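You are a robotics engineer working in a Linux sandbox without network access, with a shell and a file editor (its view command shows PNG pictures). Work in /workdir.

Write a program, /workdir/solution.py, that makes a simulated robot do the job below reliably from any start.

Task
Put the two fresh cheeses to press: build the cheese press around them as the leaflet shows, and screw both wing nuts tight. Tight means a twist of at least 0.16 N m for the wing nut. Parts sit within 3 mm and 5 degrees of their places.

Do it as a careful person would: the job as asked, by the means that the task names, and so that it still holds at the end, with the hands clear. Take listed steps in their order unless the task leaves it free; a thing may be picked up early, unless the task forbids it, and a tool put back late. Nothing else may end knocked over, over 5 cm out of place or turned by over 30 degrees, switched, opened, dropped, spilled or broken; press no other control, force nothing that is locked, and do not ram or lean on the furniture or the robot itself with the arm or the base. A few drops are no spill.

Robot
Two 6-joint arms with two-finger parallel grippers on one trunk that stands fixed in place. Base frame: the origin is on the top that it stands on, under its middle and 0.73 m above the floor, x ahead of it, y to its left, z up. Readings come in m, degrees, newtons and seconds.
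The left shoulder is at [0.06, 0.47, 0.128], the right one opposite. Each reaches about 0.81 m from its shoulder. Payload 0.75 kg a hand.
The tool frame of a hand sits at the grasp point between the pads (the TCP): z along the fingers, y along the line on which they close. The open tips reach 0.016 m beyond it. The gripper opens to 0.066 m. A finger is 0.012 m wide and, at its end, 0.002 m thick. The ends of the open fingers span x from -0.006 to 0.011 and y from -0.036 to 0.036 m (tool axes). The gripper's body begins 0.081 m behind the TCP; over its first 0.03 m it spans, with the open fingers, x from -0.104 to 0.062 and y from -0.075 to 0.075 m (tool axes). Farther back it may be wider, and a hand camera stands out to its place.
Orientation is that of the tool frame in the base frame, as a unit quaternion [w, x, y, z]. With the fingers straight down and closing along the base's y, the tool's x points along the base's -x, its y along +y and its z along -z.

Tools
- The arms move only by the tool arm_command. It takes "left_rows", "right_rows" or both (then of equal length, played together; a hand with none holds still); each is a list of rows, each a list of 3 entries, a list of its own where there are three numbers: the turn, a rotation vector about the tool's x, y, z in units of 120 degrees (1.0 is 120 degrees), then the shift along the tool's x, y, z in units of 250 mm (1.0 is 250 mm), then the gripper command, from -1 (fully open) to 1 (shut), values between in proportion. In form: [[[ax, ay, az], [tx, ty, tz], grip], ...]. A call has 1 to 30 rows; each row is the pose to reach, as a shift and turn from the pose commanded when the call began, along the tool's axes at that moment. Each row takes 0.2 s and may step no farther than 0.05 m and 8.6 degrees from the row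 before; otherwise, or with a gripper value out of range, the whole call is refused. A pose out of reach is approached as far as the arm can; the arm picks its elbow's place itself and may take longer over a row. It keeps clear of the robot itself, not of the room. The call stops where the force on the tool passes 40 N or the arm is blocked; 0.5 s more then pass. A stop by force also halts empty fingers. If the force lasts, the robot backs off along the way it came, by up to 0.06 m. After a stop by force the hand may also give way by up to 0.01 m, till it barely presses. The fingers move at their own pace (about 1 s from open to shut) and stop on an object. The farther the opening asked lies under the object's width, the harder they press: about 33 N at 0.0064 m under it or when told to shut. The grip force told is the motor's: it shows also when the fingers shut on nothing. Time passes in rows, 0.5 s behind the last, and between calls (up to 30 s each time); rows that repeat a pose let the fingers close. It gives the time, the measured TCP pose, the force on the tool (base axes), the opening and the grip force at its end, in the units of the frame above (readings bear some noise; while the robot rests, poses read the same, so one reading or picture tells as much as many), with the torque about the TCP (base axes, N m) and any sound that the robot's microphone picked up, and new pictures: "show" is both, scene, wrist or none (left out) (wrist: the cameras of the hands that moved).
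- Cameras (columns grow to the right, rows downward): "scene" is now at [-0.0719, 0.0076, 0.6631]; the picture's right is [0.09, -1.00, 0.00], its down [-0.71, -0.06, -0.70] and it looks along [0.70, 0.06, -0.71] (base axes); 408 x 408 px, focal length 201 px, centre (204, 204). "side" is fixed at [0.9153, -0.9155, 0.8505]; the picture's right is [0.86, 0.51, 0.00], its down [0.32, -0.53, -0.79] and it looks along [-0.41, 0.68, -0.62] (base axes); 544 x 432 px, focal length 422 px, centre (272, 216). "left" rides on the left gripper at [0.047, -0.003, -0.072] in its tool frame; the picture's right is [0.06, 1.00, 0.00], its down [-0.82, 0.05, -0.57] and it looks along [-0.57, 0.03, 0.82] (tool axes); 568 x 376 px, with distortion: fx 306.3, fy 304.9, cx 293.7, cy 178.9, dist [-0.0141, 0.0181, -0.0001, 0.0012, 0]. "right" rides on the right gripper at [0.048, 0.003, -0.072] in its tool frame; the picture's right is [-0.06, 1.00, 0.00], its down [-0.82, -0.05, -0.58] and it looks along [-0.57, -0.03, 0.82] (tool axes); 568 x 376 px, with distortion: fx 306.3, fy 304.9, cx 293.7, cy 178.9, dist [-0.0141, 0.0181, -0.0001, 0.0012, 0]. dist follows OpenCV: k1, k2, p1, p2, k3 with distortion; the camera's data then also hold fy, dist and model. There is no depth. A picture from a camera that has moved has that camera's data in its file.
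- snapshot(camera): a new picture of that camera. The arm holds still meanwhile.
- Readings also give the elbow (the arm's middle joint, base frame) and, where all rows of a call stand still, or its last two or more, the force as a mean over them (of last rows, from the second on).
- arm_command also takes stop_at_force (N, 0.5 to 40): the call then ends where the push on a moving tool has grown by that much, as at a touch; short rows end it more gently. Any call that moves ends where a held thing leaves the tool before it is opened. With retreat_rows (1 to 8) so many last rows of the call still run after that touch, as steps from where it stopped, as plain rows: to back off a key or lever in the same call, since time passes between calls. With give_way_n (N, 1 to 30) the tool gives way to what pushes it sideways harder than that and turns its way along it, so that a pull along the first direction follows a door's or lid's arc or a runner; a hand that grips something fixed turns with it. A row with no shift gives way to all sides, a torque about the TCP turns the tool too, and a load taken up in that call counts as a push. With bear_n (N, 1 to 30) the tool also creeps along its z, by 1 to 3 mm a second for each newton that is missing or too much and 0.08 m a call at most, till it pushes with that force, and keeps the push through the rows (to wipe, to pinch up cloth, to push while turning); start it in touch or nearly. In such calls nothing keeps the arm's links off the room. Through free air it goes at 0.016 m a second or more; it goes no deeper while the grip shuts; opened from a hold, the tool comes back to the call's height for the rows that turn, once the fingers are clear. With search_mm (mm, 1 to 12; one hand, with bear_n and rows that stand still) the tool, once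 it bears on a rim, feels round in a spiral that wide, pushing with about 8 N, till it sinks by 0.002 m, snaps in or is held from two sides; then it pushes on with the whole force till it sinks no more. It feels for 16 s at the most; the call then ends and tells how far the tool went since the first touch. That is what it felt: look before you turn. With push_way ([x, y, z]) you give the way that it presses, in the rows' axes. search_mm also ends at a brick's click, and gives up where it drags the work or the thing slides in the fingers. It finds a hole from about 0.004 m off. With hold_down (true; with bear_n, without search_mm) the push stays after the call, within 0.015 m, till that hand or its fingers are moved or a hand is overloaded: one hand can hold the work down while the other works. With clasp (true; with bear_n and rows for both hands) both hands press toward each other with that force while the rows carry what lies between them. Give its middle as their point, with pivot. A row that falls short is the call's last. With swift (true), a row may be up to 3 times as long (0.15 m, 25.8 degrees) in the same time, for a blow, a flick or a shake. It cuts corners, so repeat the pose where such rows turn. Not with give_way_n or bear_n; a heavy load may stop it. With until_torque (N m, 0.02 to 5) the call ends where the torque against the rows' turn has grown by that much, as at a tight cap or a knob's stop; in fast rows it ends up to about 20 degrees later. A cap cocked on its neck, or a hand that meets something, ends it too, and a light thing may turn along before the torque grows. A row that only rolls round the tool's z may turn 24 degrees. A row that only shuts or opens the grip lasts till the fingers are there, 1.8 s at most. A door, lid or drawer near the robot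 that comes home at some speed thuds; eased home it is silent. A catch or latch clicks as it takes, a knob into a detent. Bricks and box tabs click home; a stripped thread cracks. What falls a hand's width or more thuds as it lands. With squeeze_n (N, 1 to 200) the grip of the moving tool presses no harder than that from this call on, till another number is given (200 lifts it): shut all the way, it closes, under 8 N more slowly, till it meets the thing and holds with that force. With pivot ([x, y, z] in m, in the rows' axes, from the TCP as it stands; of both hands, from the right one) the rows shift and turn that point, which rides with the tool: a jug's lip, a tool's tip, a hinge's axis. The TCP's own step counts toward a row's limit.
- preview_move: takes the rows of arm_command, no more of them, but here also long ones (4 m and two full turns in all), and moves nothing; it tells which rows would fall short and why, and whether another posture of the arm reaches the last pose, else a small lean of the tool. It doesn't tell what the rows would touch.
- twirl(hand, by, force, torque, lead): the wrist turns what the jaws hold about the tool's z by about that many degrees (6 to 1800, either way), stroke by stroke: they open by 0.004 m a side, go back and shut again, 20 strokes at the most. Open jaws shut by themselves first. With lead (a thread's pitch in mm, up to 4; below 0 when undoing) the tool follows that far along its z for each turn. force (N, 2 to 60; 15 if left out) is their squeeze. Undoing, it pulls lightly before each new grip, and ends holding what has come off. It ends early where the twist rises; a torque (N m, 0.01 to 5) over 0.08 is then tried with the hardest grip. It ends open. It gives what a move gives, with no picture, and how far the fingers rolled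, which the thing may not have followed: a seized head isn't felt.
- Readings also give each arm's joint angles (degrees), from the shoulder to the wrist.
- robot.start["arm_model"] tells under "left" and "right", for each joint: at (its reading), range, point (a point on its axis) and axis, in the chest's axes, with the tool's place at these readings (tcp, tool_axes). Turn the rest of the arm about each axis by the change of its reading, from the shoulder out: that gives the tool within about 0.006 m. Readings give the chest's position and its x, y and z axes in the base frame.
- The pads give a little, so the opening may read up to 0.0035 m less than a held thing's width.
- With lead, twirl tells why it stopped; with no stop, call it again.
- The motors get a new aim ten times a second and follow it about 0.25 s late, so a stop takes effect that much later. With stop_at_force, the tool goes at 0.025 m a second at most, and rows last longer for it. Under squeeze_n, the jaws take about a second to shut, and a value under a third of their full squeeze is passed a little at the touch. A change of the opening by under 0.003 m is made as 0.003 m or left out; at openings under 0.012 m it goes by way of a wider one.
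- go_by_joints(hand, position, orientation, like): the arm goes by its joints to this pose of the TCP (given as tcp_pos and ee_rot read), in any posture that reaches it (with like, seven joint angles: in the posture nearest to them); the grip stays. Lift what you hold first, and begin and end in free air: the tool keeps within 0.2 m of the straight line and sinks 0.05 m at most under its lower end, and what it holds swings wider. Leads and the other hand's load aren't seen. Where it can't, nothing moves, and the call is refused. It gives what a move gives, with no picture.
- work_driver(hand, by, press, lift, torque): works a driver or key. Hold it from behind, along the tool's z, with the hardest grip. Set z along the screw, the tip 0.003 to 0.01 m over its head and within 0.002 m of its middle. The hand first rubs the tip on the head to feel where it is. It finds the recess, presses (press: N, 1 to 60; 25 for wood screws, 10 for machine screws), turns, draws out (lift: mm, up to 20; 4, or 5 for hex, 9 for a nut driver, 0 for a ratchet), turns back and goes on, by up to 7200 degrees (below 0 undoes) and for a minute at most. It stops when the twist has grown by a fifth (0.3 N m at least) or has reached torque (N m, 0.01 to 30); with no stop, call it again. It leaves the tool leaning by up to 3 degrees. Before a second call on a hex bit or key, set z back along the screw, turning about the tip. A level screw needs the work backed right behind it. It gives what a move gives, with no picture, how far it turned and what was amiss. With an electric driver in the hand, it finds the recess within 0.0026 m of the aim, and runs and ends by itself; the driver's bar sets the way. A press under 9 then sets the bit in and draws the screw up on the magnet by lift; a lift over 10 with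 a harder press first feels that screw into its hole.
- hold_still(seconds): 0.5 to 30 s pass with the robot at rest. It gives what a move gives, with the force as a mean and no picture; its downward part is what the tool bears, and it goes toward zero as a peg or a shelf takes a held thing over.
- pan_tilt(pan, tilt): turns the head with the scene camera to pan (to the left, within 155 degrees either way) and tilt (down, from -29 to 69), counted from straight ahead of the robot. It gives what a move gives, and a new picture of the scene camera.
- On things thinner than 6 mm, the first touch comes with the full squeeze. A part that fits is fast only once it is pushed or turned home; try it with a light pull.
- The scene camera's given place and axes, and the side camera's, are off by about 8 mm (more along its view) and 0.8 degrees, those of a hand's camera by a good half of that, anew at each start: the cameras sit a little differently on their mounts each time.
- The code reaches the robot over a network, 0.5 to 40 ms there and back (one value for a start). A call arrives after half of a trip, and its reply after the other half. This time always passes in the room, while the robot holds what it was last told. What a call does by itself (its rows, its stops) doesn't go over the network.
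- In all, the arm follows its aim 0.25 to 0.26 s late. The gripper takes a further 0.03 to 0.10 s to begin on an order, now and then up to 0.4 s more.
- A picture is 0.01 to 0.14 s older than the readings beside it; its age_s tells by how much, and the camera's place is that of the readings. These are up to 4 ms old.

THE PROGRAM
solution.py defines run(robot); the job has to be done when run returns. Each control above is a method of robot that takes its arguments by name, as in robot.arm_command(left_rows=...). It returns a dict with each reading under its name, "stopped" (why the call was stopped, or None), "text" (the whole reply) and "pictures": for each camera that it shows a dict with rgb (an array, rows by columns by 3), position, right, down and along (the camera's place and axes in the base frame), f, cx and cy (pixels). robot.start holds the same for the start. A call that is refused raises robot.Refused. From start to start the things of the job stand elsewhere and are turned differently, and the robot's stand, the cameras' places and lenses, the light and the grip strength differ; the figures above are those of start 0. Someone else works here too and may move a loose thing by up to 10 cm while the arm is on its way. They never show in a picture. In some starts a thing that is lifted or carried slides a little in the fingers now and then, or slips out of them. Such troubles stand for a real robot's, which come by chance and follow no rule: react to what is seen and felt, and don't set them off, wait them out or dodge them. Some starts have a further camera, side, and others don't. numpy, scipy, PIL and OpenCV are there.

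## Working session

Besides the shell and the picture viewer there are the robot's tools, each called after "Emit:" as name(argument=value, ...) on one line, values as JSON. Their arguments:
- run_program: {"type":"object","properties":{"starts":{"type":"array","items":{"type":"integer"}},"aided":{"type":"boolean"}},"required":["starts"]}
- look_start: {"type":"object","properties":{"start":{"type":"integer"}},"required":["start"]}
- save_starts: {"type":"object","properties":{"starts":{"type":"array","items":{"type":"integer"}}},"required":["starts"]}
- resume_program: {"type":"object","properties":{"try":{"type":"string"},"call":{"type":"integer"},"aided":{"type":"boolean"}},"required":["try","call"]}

Start 0 reads:
time: 0.0
left_tcp_pos: [0.3257, 0.1363, 0.2167]
left_ee_rot: [-0.006, 0.002, 1.0, 0.008]
left_force: [0.8, -0.1, -1.0]
left_moment: [-0.01, -0.02, -0.01]
left_grip_width: 0.0659
left_finger_force: 0.1
left_joint angles: [51.5, 14.1, 0.0, 73.6, 0.0, 93.5, 51.2]
left_elbow: [0.1409, 0.368, 0.4041]
right_tcp_pos: [0.3409, -0.702, 0.2615]
right_ee_rot: [-0.011, 0.003, 1.0, 0.008]
right_force: [-0.1, 0.1, 0.4]
right_moment: [-0.01, 0.0, 0.0]
right_grip_width: 0.0659
right_finger_force: 0.1
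right_joint angles: [-39.5, 2.4, 0.0, 80.8, -0.1, 98.4, -39.2]
right_elbow: [0.1158, -0.516, 0.425]
chest position: [0.0001, 0.0001, 0.1279]
chest axes: [[1.0, 0.0004, 0.0], [-0.0004, 1.0, 0.0], [0.0, 0.0, 1.0]]
head pan, tilt: [5.0, 45.3]
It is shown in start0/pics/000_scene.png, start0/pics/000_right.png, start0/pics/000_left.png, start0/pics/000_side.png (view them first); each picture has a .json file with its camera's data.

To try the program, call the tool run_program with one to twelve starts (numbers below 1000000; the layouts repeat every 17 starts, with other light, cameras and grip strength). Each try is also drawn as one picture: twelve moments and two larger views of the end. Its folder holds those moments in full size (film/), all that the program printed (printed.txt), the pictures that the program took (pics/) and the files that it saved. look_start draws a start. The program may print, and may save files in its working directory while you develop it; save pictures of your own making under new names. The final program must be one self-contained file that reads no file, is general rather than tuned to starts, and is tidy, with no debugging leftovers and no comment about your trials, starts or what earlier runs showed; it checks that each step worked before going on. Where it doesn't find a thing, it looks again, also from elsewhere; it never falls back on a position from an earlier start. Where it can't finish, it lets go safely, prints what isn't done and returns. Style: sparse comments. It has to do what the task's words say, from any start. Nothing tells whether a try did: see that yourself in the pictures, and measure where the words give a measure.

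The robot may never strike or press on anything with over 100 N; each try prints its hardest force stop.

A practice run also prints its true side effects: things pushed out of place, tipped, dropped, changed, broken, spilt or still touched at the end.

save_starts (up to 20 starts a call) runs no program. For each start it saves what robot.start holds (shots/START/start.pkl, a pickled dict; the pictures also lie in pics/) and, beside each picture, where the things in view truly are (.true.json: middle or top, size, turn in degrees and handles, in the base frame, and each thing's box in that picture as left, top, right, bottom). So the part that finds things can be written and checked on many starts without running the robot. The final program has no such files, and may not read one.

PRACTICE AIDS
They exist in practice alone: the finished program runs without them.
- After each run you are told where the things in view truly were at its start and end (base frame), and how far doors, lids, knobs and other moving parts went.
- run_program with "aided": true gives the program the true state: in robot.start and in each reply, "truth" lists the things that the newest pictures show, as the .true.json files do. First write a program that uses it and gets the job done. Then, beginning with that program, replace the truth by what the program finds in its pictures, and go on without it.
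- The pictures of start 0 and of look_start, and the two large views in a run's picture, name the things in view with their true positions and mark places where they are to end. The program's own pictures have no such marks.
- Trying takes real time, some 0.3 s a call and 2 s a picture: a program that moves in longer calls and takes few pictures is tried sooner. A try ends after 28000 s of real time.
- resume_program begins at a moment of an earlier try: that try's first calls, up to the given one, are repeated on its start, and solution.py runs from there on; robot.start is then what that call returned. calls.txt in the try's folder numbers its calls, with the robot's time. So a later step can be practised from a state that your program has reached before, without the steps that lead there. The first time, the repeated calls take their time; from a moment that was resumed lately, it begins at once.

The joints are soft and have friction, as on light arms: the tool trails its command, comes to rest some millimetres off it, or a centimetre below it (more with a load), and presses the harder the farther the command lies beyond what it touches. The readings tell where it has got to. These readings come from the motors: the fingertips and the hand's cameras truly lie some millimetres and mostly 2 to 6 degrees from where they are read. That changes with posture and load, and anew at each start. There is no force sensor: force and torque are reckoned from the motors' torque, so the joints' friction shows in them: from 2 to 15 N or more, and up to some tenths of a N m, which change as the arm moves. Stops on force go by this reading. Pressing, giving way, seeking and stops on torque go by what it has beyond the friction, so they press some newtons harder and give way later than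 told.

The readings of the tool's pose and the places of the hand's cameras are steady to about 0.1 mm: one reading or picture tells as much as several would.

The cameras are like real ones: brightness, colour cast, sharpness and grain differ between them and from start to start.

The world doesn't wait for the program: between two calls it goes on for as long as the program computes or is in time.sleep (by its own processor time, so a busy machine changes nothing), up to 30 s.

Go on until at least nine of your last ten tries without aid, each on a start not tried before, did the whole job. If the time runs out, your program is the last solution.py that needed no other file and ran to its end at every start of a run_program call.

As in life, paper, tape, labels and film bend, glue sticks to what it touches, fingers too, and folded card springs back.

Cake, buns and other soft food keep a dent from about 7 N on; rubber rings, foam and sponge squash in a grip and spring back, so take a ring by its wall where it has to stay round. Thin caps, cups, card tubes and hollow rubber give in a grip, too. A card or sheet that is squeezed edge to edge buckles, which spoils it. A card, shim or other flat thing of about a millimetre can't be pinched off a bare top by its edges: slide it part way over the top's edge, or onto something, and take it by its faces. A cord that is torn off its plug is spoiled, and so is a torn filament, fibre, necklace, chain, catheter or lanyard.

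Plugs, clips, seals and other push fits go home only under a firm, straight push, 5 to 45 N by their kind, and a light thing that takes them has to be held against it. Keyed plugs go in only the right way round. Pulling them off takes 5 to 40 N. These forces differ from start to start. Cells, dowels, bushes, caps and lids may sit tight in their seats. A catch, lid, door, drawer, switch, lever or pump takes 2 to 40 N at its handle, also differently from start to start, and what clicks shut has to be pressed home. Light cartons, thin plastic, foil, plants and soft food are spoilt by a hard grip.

```bash
cd /workdir; ls -laR . | head -50; cat start0/pics/*.json; nproc; free -g; python3 -c "import sys, cv2, scipy, numpy; print(sys.version, cv2.__version__, scipy.__version__, numpy.__version__)"
```

```text
.:
total 16
drwxr-xr-x  4 agent agent 4096 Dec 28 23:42 .
drwxr-xr-x 22 root  root  4096 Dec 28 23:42 ..
drwxr-xr-x  2 agent agent 4096 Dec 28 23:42 pics
drwxr-xr-x  3 agent agent 4096 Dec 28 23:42 start0

./pics:
total 8
drwxr-xr-x 2 agent agent 4096 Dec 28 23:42 .
drwxr-xr-x 4 agent agent 4096 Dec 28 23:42 ..

./start0:
total 12
drwxr-xr-x 3 agent agent 4096 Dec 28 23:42 .
drwxr-xr-x 4 agent agent 4096 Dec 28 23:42 ..
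drwxr-xr-x 2 agent agent 4096 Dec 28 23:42 pics

./start0/pics:
total 1232
drwxr-xr-x 2 agent agent   4096 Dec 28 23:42 .
drwxr-xr-x 3 agent agent   4096 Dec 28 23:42 ..
-rw-r--r-- 1 agent agent    275 Jan  1  1970 000_left.json
-rw-r--r-- 1 agent agent 257873 Jan  1  1970 000_left.png
-rw-r--r-- 1 agent agent    278 Jan  1  1970 000_right.json
-rw-r--r-- 1 agent agent 253831 Jan  1  1970 000_right.png
-rw-r--r-- 1 agent agent    197 Jan  1  1970 000_scene.json
-rw-r--r-- 1 agent agent 281436 Jan  1  1970 000_scene.png
-rw-r--r-- 1 agent agent    197 Jan  1  1970 000_side.json
-rw-r--r-- 1 agent agent 438336 Jan  1  1970 000_side.png
{"position": [0.2796, 0.1324, 0.2892], "right": [-0.0553, 0.9983, 0.018], "down": [0.8233, 0.0354, 0.5665], "along": [0.5649, 0.0461, -0.8239], "f": 306.3, "cx": 293.7, "cy": 178.9, "fy": 304.9, "dist": [-0.0141, 0.0181, -0.0001, 0.0012, 0], "model": "radial", "age_s": 0.05}{"position": [0.2944, -0.7008, 0.3351], "right": [0.0666, 0.9976, 0.0151], "down": [0.828, -0.0637, 0.5572], "along": [0.5568, -0.0246, -0.8303], "f": 306.3, "cx": 293.7, "cy": 178.9, "fy": 304.9, "dist": [-0.0141, 0.0181, -0.0001, 0.0012, 0], "model": "radial", "age_s": 0.033}{"position": [-0.0719, 0.0076, 0.6631], "right": [0.0871, -0.9962, 0.0], "down": [-0.7085, -0.062, -0.703], "along": [0.7003, 0.0612, -0.7112], "f": 200.6, "cx": 204.0, "cy": 204.0, "age_s": 0.027}{"position": [0.9153, -0.9155, 0.8505], "right": [0.8576, 0.5143, 0.0], "down": [0.3171, -0.5287, -0.7874], "along": [-0.405, 0.6753, -0.6165], "f": 421.7, "cx": 272.0, "cy": 216.0, "age_s": 0.054}2
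               total        used        free      shared  buff/cache   available
Mem:               3           0           3           0           0           3
Swap:              0           0           0
3.13.15 (main, Aug  5 2026, 12:25:43) [GCC 15.3.0] 4.12.0 1.16.1 2.3.5
```

View /workdir/start0/pics/000_scene.png

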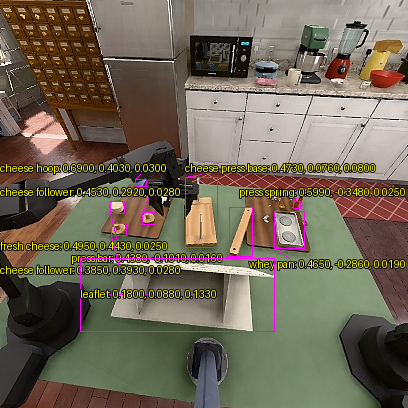

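View /workdir/start0/pics/000_side.png

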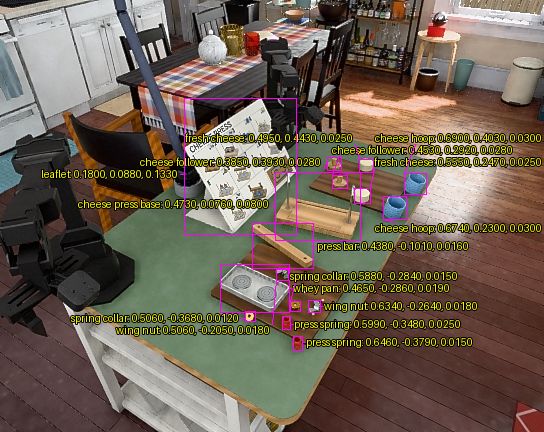

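View /workdir/start0/pics/000_left.png

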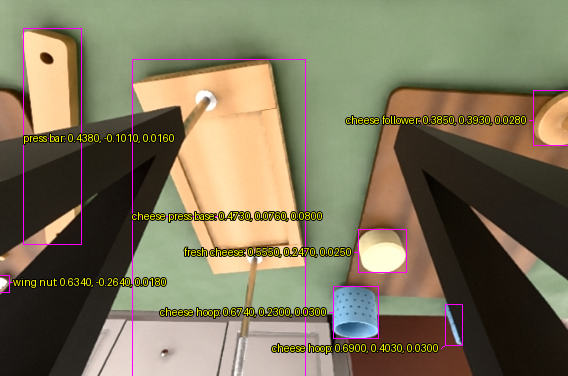

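View /workdir/start0/pics/000_right.png

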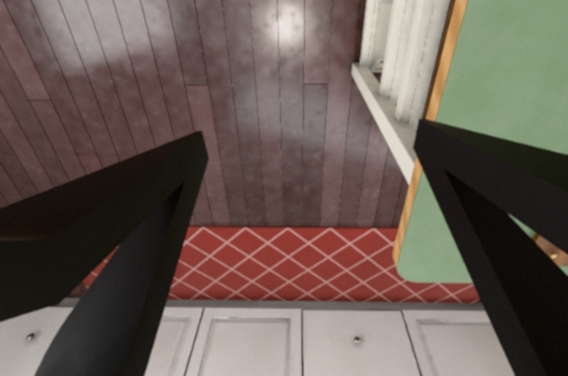

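Emit:
save_starts(starts=[0,1,2,3,4,5,6,7,8,9,10,11,12,13,14,15,16])

```text
shots/0: start.pkl, pics/000_scene.true.json, pics/000_right.true.json, pics/000_left.true.json, pics/000_side.true.json
shots/1: start.pkl, pics/000_scene.true.json, pics/000_right.true.json, pics/000_left.true.json, pics/000_side.true.json
shots/2: start.pkl, pics/000_scene.true.json, pics/000_right.true.json, pics/000_left.true.json, pics/000_side.true.json
shots/3: start.pkl, pics/000_scene.true.json, pics/000_right.true.json, pics/000_left.true.json, pics/000_side.true.json
shots/4: start.pkl, pics/000_scene.true.json, pics/000_right.true.json, pics/000_left.true.json, pics/000_side.true.json
shots/5: start.pkl, pics/000_scene.true.json, pics/000_right.true.json, pics/000_left.true.json, pics/000_side.true.json
shots/6: start.pkl, pics/000_scene.true.json, pics/000_right.true.json, pics/000_left.true.json, pics/000_side.true.json
shots/7: start.pkl, pics/000_scene.true.json, pics/000_right.true.json, pics/000_left.true.json, pics/000_side.true.json
shots/8: start.pkl, pics/000_scene.true.json, pics/000_right.true.json, pics/000_left.true.json, pics/000_side.true.json
shots/9: start.pkl, pics/000_scene.true.json, pics/000_right.true.json, pics/000_left.true.json, pics/000_side.true.json
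shots/10: start.pkl, pics/000_scene.true.json, pics/000_right.true.json, pics/000_left.true.json, pics/000_side.true.json
shots/11: start.pkl, pics/000_scene.true.json, pics/000_right.true.json, pics/000_left.true.json, pics/000_side.true.json
shots/12: start.pkl, pics/000_scene.true.json, pics/000_right.true.json, pics/000_left.true.json, pics/000_side.true.json
shots/13: start.pkl, pics/000_scene.true.json, pics/000_right.true.json, pics/000_left.true.json, pics/000_side.true.json
shots/14: start.pkl, pics/000_scene.true.json, pics/000_right.true.json, pics/000_left.true.json, pics/000_side.true.json
shots/15: start.pkl, pics/000_scene.true.json, pics/000_right.true.json, pics/000_left.true.json, pics/000_side.true.json
shots/16: start.pkl, pics/000_scene.true.json, pics/000_right.true.json, pics/000_left.true.json, pics/000_side.true.json
```

Emit:
look_start(start=1)

```text
time: 0.0
left_tcp_pos: [0.3247, 0.1392, 0.2566]
left_ee_rot: [-0.007, 0.003, 1.0, 0.009]
left_force: [-0.1, -0.1, 0.5]
left_moment: [-0.01, 0.01, 0.04]
left_grip_width: 0.0661
left_finger_force: 0.0
left_joint angles: [51.3, 14.5, 0.0, 65.3, 0.0, 101.4, 51.0]
left_elbow: [0.1432, 0.3659, 0.403]
right_tcp_pos: [0.3363, -0.1043, 0.2542]
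right_ee_rot: [-0.007, -0.005, 1.0, -0.008]
right_force: [-0.5, -0.3, -0.2]
right_moment: [-0.01, -0.01, 0.01]
right_grip_width: 0.0661
right_finger_force: 0.0
right_joint angles: [52.9, 22.8, 0.0, 53.1, 0.1, 105.3, 52.3]
right_elbow: [0.164, -0.3328, 0.3811]
chest position: [-0.0001, 0.0001, 0.1279]
chest axes: [[1.0, 0.0004, 0.0], [-0.0004, 1.0, 0.0], [0.0, 0.0, 1.0]]
head pan, tilt: [4.0, 44.9]
pictures: runs/002_start1/pics/000_scene.png, runs/002_start1/pics/000_right.png, runs/002_start1/pics/000_left.png, runs/002_start1/pics/000_side.png
```

```bash
cd /workdir; ls shots/0 shots/0/pics; cat shots/0/pics/000_side.true.json; echo; cat shots/0/pics/000_scene.true.json | head -c 1500; python3 -c "
import pickle
s=pickle.load(open('shots/0/start.pkl','rb'))
for k,v in s.items():
    if k=='pictures':
        for c,p in v.items(): print(c,{a:(b if a!='rgb' else b.shape) for a,b in p.items()})
    else: print(k,v)
"
```

```text
shots/0:
pics
start.pkl

shots/0/pics:
000_left.json
000_left.png
000_left.true.json
000_right.json
000_right.png
000_right.true.json
000_scene.json
000_scene.png
000_scene.true.json
000_side.json
000_side.png
000_side.true.json
{"time_s": 0.0, "things": [{"name": "cheese press base", "centre": [0.473, 0.076, 0.08], "size": [0.25, 0.12, 0.161], "yaw": 9.0, "tilt": 0, "foot_top_z": [0.0, 0.161], "box": [275, 172, 360, 240]}, {"name": "whey pan", "centre": [0.465, -0.286, 0.019], "size": [0.17, 0.09, 0.018], "yaw": 179.0, "tilt": 0, "foot_top_z": [0.01, 0.028], "box": [220, 264, 289, 312]}, {"name": "press bar", "centre": [0.438, -0.101, 0.016], "size": [0.24, 0.03, 0.018], "yaw": 163.0, "tilt": 9, "foot_top_z": [0.0, 0.032], "box": [252, 223, 313, 268]}, {"name": "cheese hoop", "centre": [0.674, 0.23, 0.03], "size": [0.06, 0.06, 0.048], "yaw": 153.0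, "tilt": 12, "foot_top_z": [0.0, 0.06], "box": [383, 196, 406, 219]}, {"name": "fresh cheese", "centre": [0.555, 0.247, 0.025], "size": [0.051, 0.051, 0.03], "yaw": -55.0, "tilt": 0, "foot_top_z": [0.01, 0.04], "box": [354, 188, 370, 203]}, {"name": "cheese follower", "centre": [0.453, 0.292, 0.028], "size": [0.052, 0.052, 0.036], "yaw": 30.0, "tilt": 0, "foot_top_z": [0.01, 0.046], "box": [332, 175, 347, 188]}, {"name": "press spring", "centre": [0.599, -0.348, 0.025], "size": [0.02, 0.02, 0.03], "yaw": -118.0, "tilt": 0, "foot_top_z": [0.01, 0.04], "box": [282, 316, 290, 329]}, {"name": "spring collar", "centre": [0.506, -0.368, 0.012], "size": [0.024, 0.024, 0.01], "yaw": 7.0, "tilt": 41, "foot_top_z": [-0.002, 0.025], "box": [245, 311, 255, 321]}, {"name": "cheese hoop", "centre": [0.69, 0.403, 0.03], "size": [0.06, 0.06, 0.048], "yaw": 1.0, "tilt": 12, "foot_top_z": [0.0, 0.06], "box": [404, 173, 426, 194]}, {"name": "fresh cheese", "centre": [0.495, 0.443, 0.025], "size": [0.051, 0.051, 0.03], "yaw": -135.0, "tilt": 0, "foot_top_z": [0.01, 0.04], "box": [359, 159, 373, 172]}, {"name": "cheese follower", "centre": [0.385, 0.393, 0.028], "size": [0.052, 0.052, 0.036], "yaw": -63.0, "tilt": 0, "foot_top_z": [0.01, 0.046], "box": [327, 157, 341, 170]}, {"name": "press spring", "centre": [0.646, -0.379, 0.015], "size": [0.02, 0.02, 0.03], "yaw": -113.0, "tilt": 0, "foot_top_z": [0.0, 0.03], "box": [293, 336, 302, 350]}, {"name": "spring collar", "centre": [0.588, -0.284, 0.015], "size": [0.024, 0.024, 0.01], "yaw": 89.0, "tilt": 0, "foot_top_z": [0.01, 0.02], "box": [290, 301, 300, 311]}, {"name": "wing nut", "centre": [0.634, -0.264, 0.018], "size": [0.041, 0.016, 0.021], "yaw": -90.0, "tilt": 90, "foot_top_z": [0.01, 0.026], "box": [308, 300, 320, 312]}, {"name": "wing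 nut", "centre": [0.506, -0.205, 0.018], "size": [0.041, 0.016, 0.021], "yaw": -13.0, "tilt": 90, "foot_top_z": [0.01, 0.026], "box": [276, 269, 288, 280]}, {"name": "leaflet", "centre": [0.18, 0.088, 0.133], "size": [0.42, 0.193, 0.265], "yaw": 91.0, "tilt": 0, "foot_top_z": [0.0, 0.265], "box": [184, 98, 296, 234]}]}
{"time_s": 0.0, "things": [{"name": "cheese press base", "centre": [0.473, 0.076, 0.08], "size": [0.25, 0.12, 0.161], "yaw": 9.0, "tilt": 0, "foot_top_z": [0.0, 0.161], "box": [185, 177, 217, 247]}, {"name": "whey pan", "centre": [0.465, -0.286, 0.019], "size": [0.17, 0.09, 0.018], "yaw": 179.0, "tilt": 0, "foot_top_z": [0.01, 0.028], "box": [274, 211, 304, 248]}, {"name": "press bar", "centre": [0.438, -0.101, 0.016], "size": [0.24, 0.03, 0.018], "yaw": 163.0, "tilt": 9, "foot_top_z": [0.0, 0.032], "box": [229, 207, 252, 256]}, {"name": "cheese hoop", "centre": [0.674, 0.23, 0.03], "size": [0.06, 0.06, 0.048], "yaw": 153.0, "tilt": 12, "foot_top_z": [0.0, 0.06]}, {"name": "fresh cheese", "centre": [0.555, 0.247, 0.025], "size": [0.051, 0.051, 0.03], "yaw": -55.0, "tilt": 0, "foot_top_z": [0.01, 0.04]}, {"name": "cheese follower", "centre": [0.453, 0.292, 0.028], "size": [0.052, 0.052, 0.036], "yaw": 30.0, "tilt": 0, "foot_top_z": [0.01, 0.046], "box": [142, 212, 155, 224]}, {"name": "press spring", "centre": [0.599, -0.348, 0.025], "size": [0.02, 0.02, 0.03], "yaw": -118.0, "tilt": 0, "foot_top_z": [0.01, 0.04], "box": [293, 201, 300, 208]}, {"name": "spring collar", "centre": [0.506, -0.368, 0.012], "size": [0.024, 0.024, 0.01], "yaw": 7.0, "tilt": 41, "foot_top_z": [-0.002, 0.025]}, {"name": "cheese hoop", "centre": [0.69, 0.403, 0.03], "size": [0.06, 0.06, 0.048], "yaw": 1.0, "tilt": 12, "foot_top_z": [0.0, 0.06], "box": [135, 179, 146, 186]}, {"name":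 "fresh cheese", "cestopped None
text time: 0.0
left_tcp_pos: [0.3257, 0.1363, 0.2167]
left_ee_rot: [-0.006, 0.002, 1.0, 0.008]
left_force: [0.8, -0.1, -1.0]
left_moment: [-0.01, -0.02, -0.01]
left_grip_width: 0.0659
left_finger_force: 0.1
left_joint angles: [51.5, 14.1, 0.0, 73.6, 0.0, 93.5, 51.2]
left_elbow: [0.1409, 0.368, 0.4041]
right_tcp_pos: [0.3409, -0.702, 0.2615]
right_ee_rot: [-0.011, 0.003, 1.0, 0.008]
right_force: [-0.1, 0.1, 0.4]
right_moment: [-0.01, 0.0, 0.0]
right_grip_width: 0.0659
right_finger_force: 0.1
right_joint angles: [-39.5, 2.4, 0.0, 80.8, -0.1, 98.4, -39.2]
right_elbow: [0.1158, -0.516, 0.425]
chest position: [0.0001, 0.0001, 0.1279]
chest axes: [[1.0, 0.0004, 0.0], [-0.0004, 1.0, 0.0], [0.0, 0.0, 1.0]]
head pan, tilt: [5.0, 45.3]
time 0.0
left_tcp_pos [0.3257, 0.1363, 0.2167]
left_ee_rot [-0.006, 0.002, 1.0, 0.008]
left_force [0.8, -0.1, -1.0]
left_moment [-0.01, -0.02, -0.01]
left_grip_width 0.0659
left_finger_force 0.1
left_joint angles [51.5, 14.1, 0.0, 73.6, 0.0, 93.5, 51.2]
left_elbow [0.1409, 0.368, 0.4041]
right_tcp_pos [0.3409, -0.702, 0.2615]
right_ee_rot [-0.011, 0.003, 1.0, 0.008]
right_force [-0.1, 0.1, 0.4]
right_moment [-0.01, 0.0, 0.0]
right_grip_width 0.0659
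right_finger_force 0.1
right_joint angles [-39.5, 2.4, 0.0, 80.8, -0.1, 98.4, -39.2]
right_elbow [0.1158, -0.516, 0.425]
chest position [0.0001, 0.0001, 0.1279]
chest axes [[1.0, 0.0004, 0.0], [-0.0004, 1.0, 0.0], [0.0, 0.0, 1.0]]
head pan, tilt [5.0, 45.3]
scene {'position': array([-0.0719,  0.0076,  0.6631]), 'right': array([ 0.0871, -0.9962,  0.    ]), 'down': array([-0.7085, -0.062 , -0.703 ]), 'along': array([ 0.7003,  0.0612, -0.7112]), 'f': 200.6, 'cx': 204.0, 'cy': 204.0, 'age_s': 0.027, 'rgb': (408, 408, 3)}
right {'position': array([ 0.2944, -0.7008,  0.3351]), 'right': array([0.0666, 0.9976, 0.0151]), 'down': array([ 0.828 , -0.0637,  0.5572]), 'along': array([ 0.5568, -0.0246, -0.8303]), 'f': 306.3, 'cx': 293.7, 'cy': 178.9, 'fy': 304.9, 'dist': array([-0.0141,  0.0181, -0.0001,  0.0012,  0.    ]), 'model': 'radial', 'age_s': 0.033, 'rgb': (376, 568, 3)}
left {'position': array([0.2796, 0.1324, 0.2892]), 'right': array([-0.0553,  0.9983,  0.018 ]), 'down': array([0.8233, 0.0354, 0.5665]), 'along': array([ 0.5649,  0.0461, -0.8239]), 'f': 306.3, 'cx': 293.7, 'cy': 178.9, 'fy': 304.9, 'dist': array([-0.0141,  0.0181, -0.0001,  0.0012,  0.    ]), 'model': 'radial', 'age_s': 0.05, 'rgb': (376, 568, 3)}
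side {'position': array([ 0.9153, -0.9155,  0.8505]), 'right': array([0.8576, 0.5143, 0.    ]), 'down': array([ 0.3171, -0.5287, -0.7874]), 'along': array([-0.405 ,  0.6753, -0.6165]), 'f': 421.7, 'cx': 272.0, 'cy': 216.0, 'age_s': 0.054, 'rgb': (432, 544, 3)}
arm_model {'left': {'at': [51.47, 14.14, 0.0, 73.59, 0.03, 93.48, 51.19], 'range': [[-175.0, 175.0], [-104.0, 70.0], [0.0, 0.0], [2.0, 178.0], [-175.0, 175.0], [-105.0, 126.0], [-175.0, 175.0]], 'point': [[0.06, 0.47, -0.048], [0.06, 0.47, 0.0], [0.06, 0.47, 0.0], [0.1416, 0.3675, 0.2764], [0.2661, 0.2111, 0.2843], [0.3283, 0.133, 0.2882], [0.3269, 0.1347, 0.1835]], 'axis': [[0.0, 0.0, -1.0], [0.7823, 0.6229, 0.0], [0.0, 0.0, 0.0], [0.7823, 0.6229, 0.0], [-0.6224, 0.7817, -0.0395], [0.7823, 0.6229, -0.0005], [0.0136, -0.0162, 0.9998]], 'slides': [False, False, False, False, False, False, False], 'tcp': [0.3257, 0.1362, 0.0885], 'tool_axes': [[-0.9999, 0.0041, 0.0129], [0.0043, 0.9999, 0.0161], [-0.0128, 0.0162, -0.9998]]}, 'right': {'at': [-39.51, 2.38, 0.0, 80.76, -0.15, 98.43, -39.22], 'range': [[-175.0, 175.0], [-104.0, 70.0], [0.0, 0.0], [2.0, 178.0], [-175.0, 175.0], [-105.0, 126.0], [-175.0, 175.0]], 'point': [[0.06, -0.47, -0.048], [0.06, -0.47, 0.0], [0.06, -0.47, 0.0], [0.1155, -0.5158, 0.2973], [0.2687, -0.6421, 0.3212], [0.3453, -0.7053, 0.3331], [0.3429, -0.7037, 0.2284]], 'axis': [[0.0, 0.0, 1.0], [0.6362, 0.7715, 0.0], [0.0, 0.0, 0.0], [0.6362, 0.7715, 0.0], [0.766, -0.6317, 0.1195], [0.6365, 0.7713, -0.0026], [-0.0228, 0.0155, -0.9996]], 'slides': [False, False, False, False, False, False, False], 'tcp': [0.3408, -0.7022, 0.1335], 'tool_axes': [[-0.9997, 0.006, 0.0221], [0.0063, 0.9999, 0.0154], [-0.022, 0.0155, -0.9996]]}}
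```

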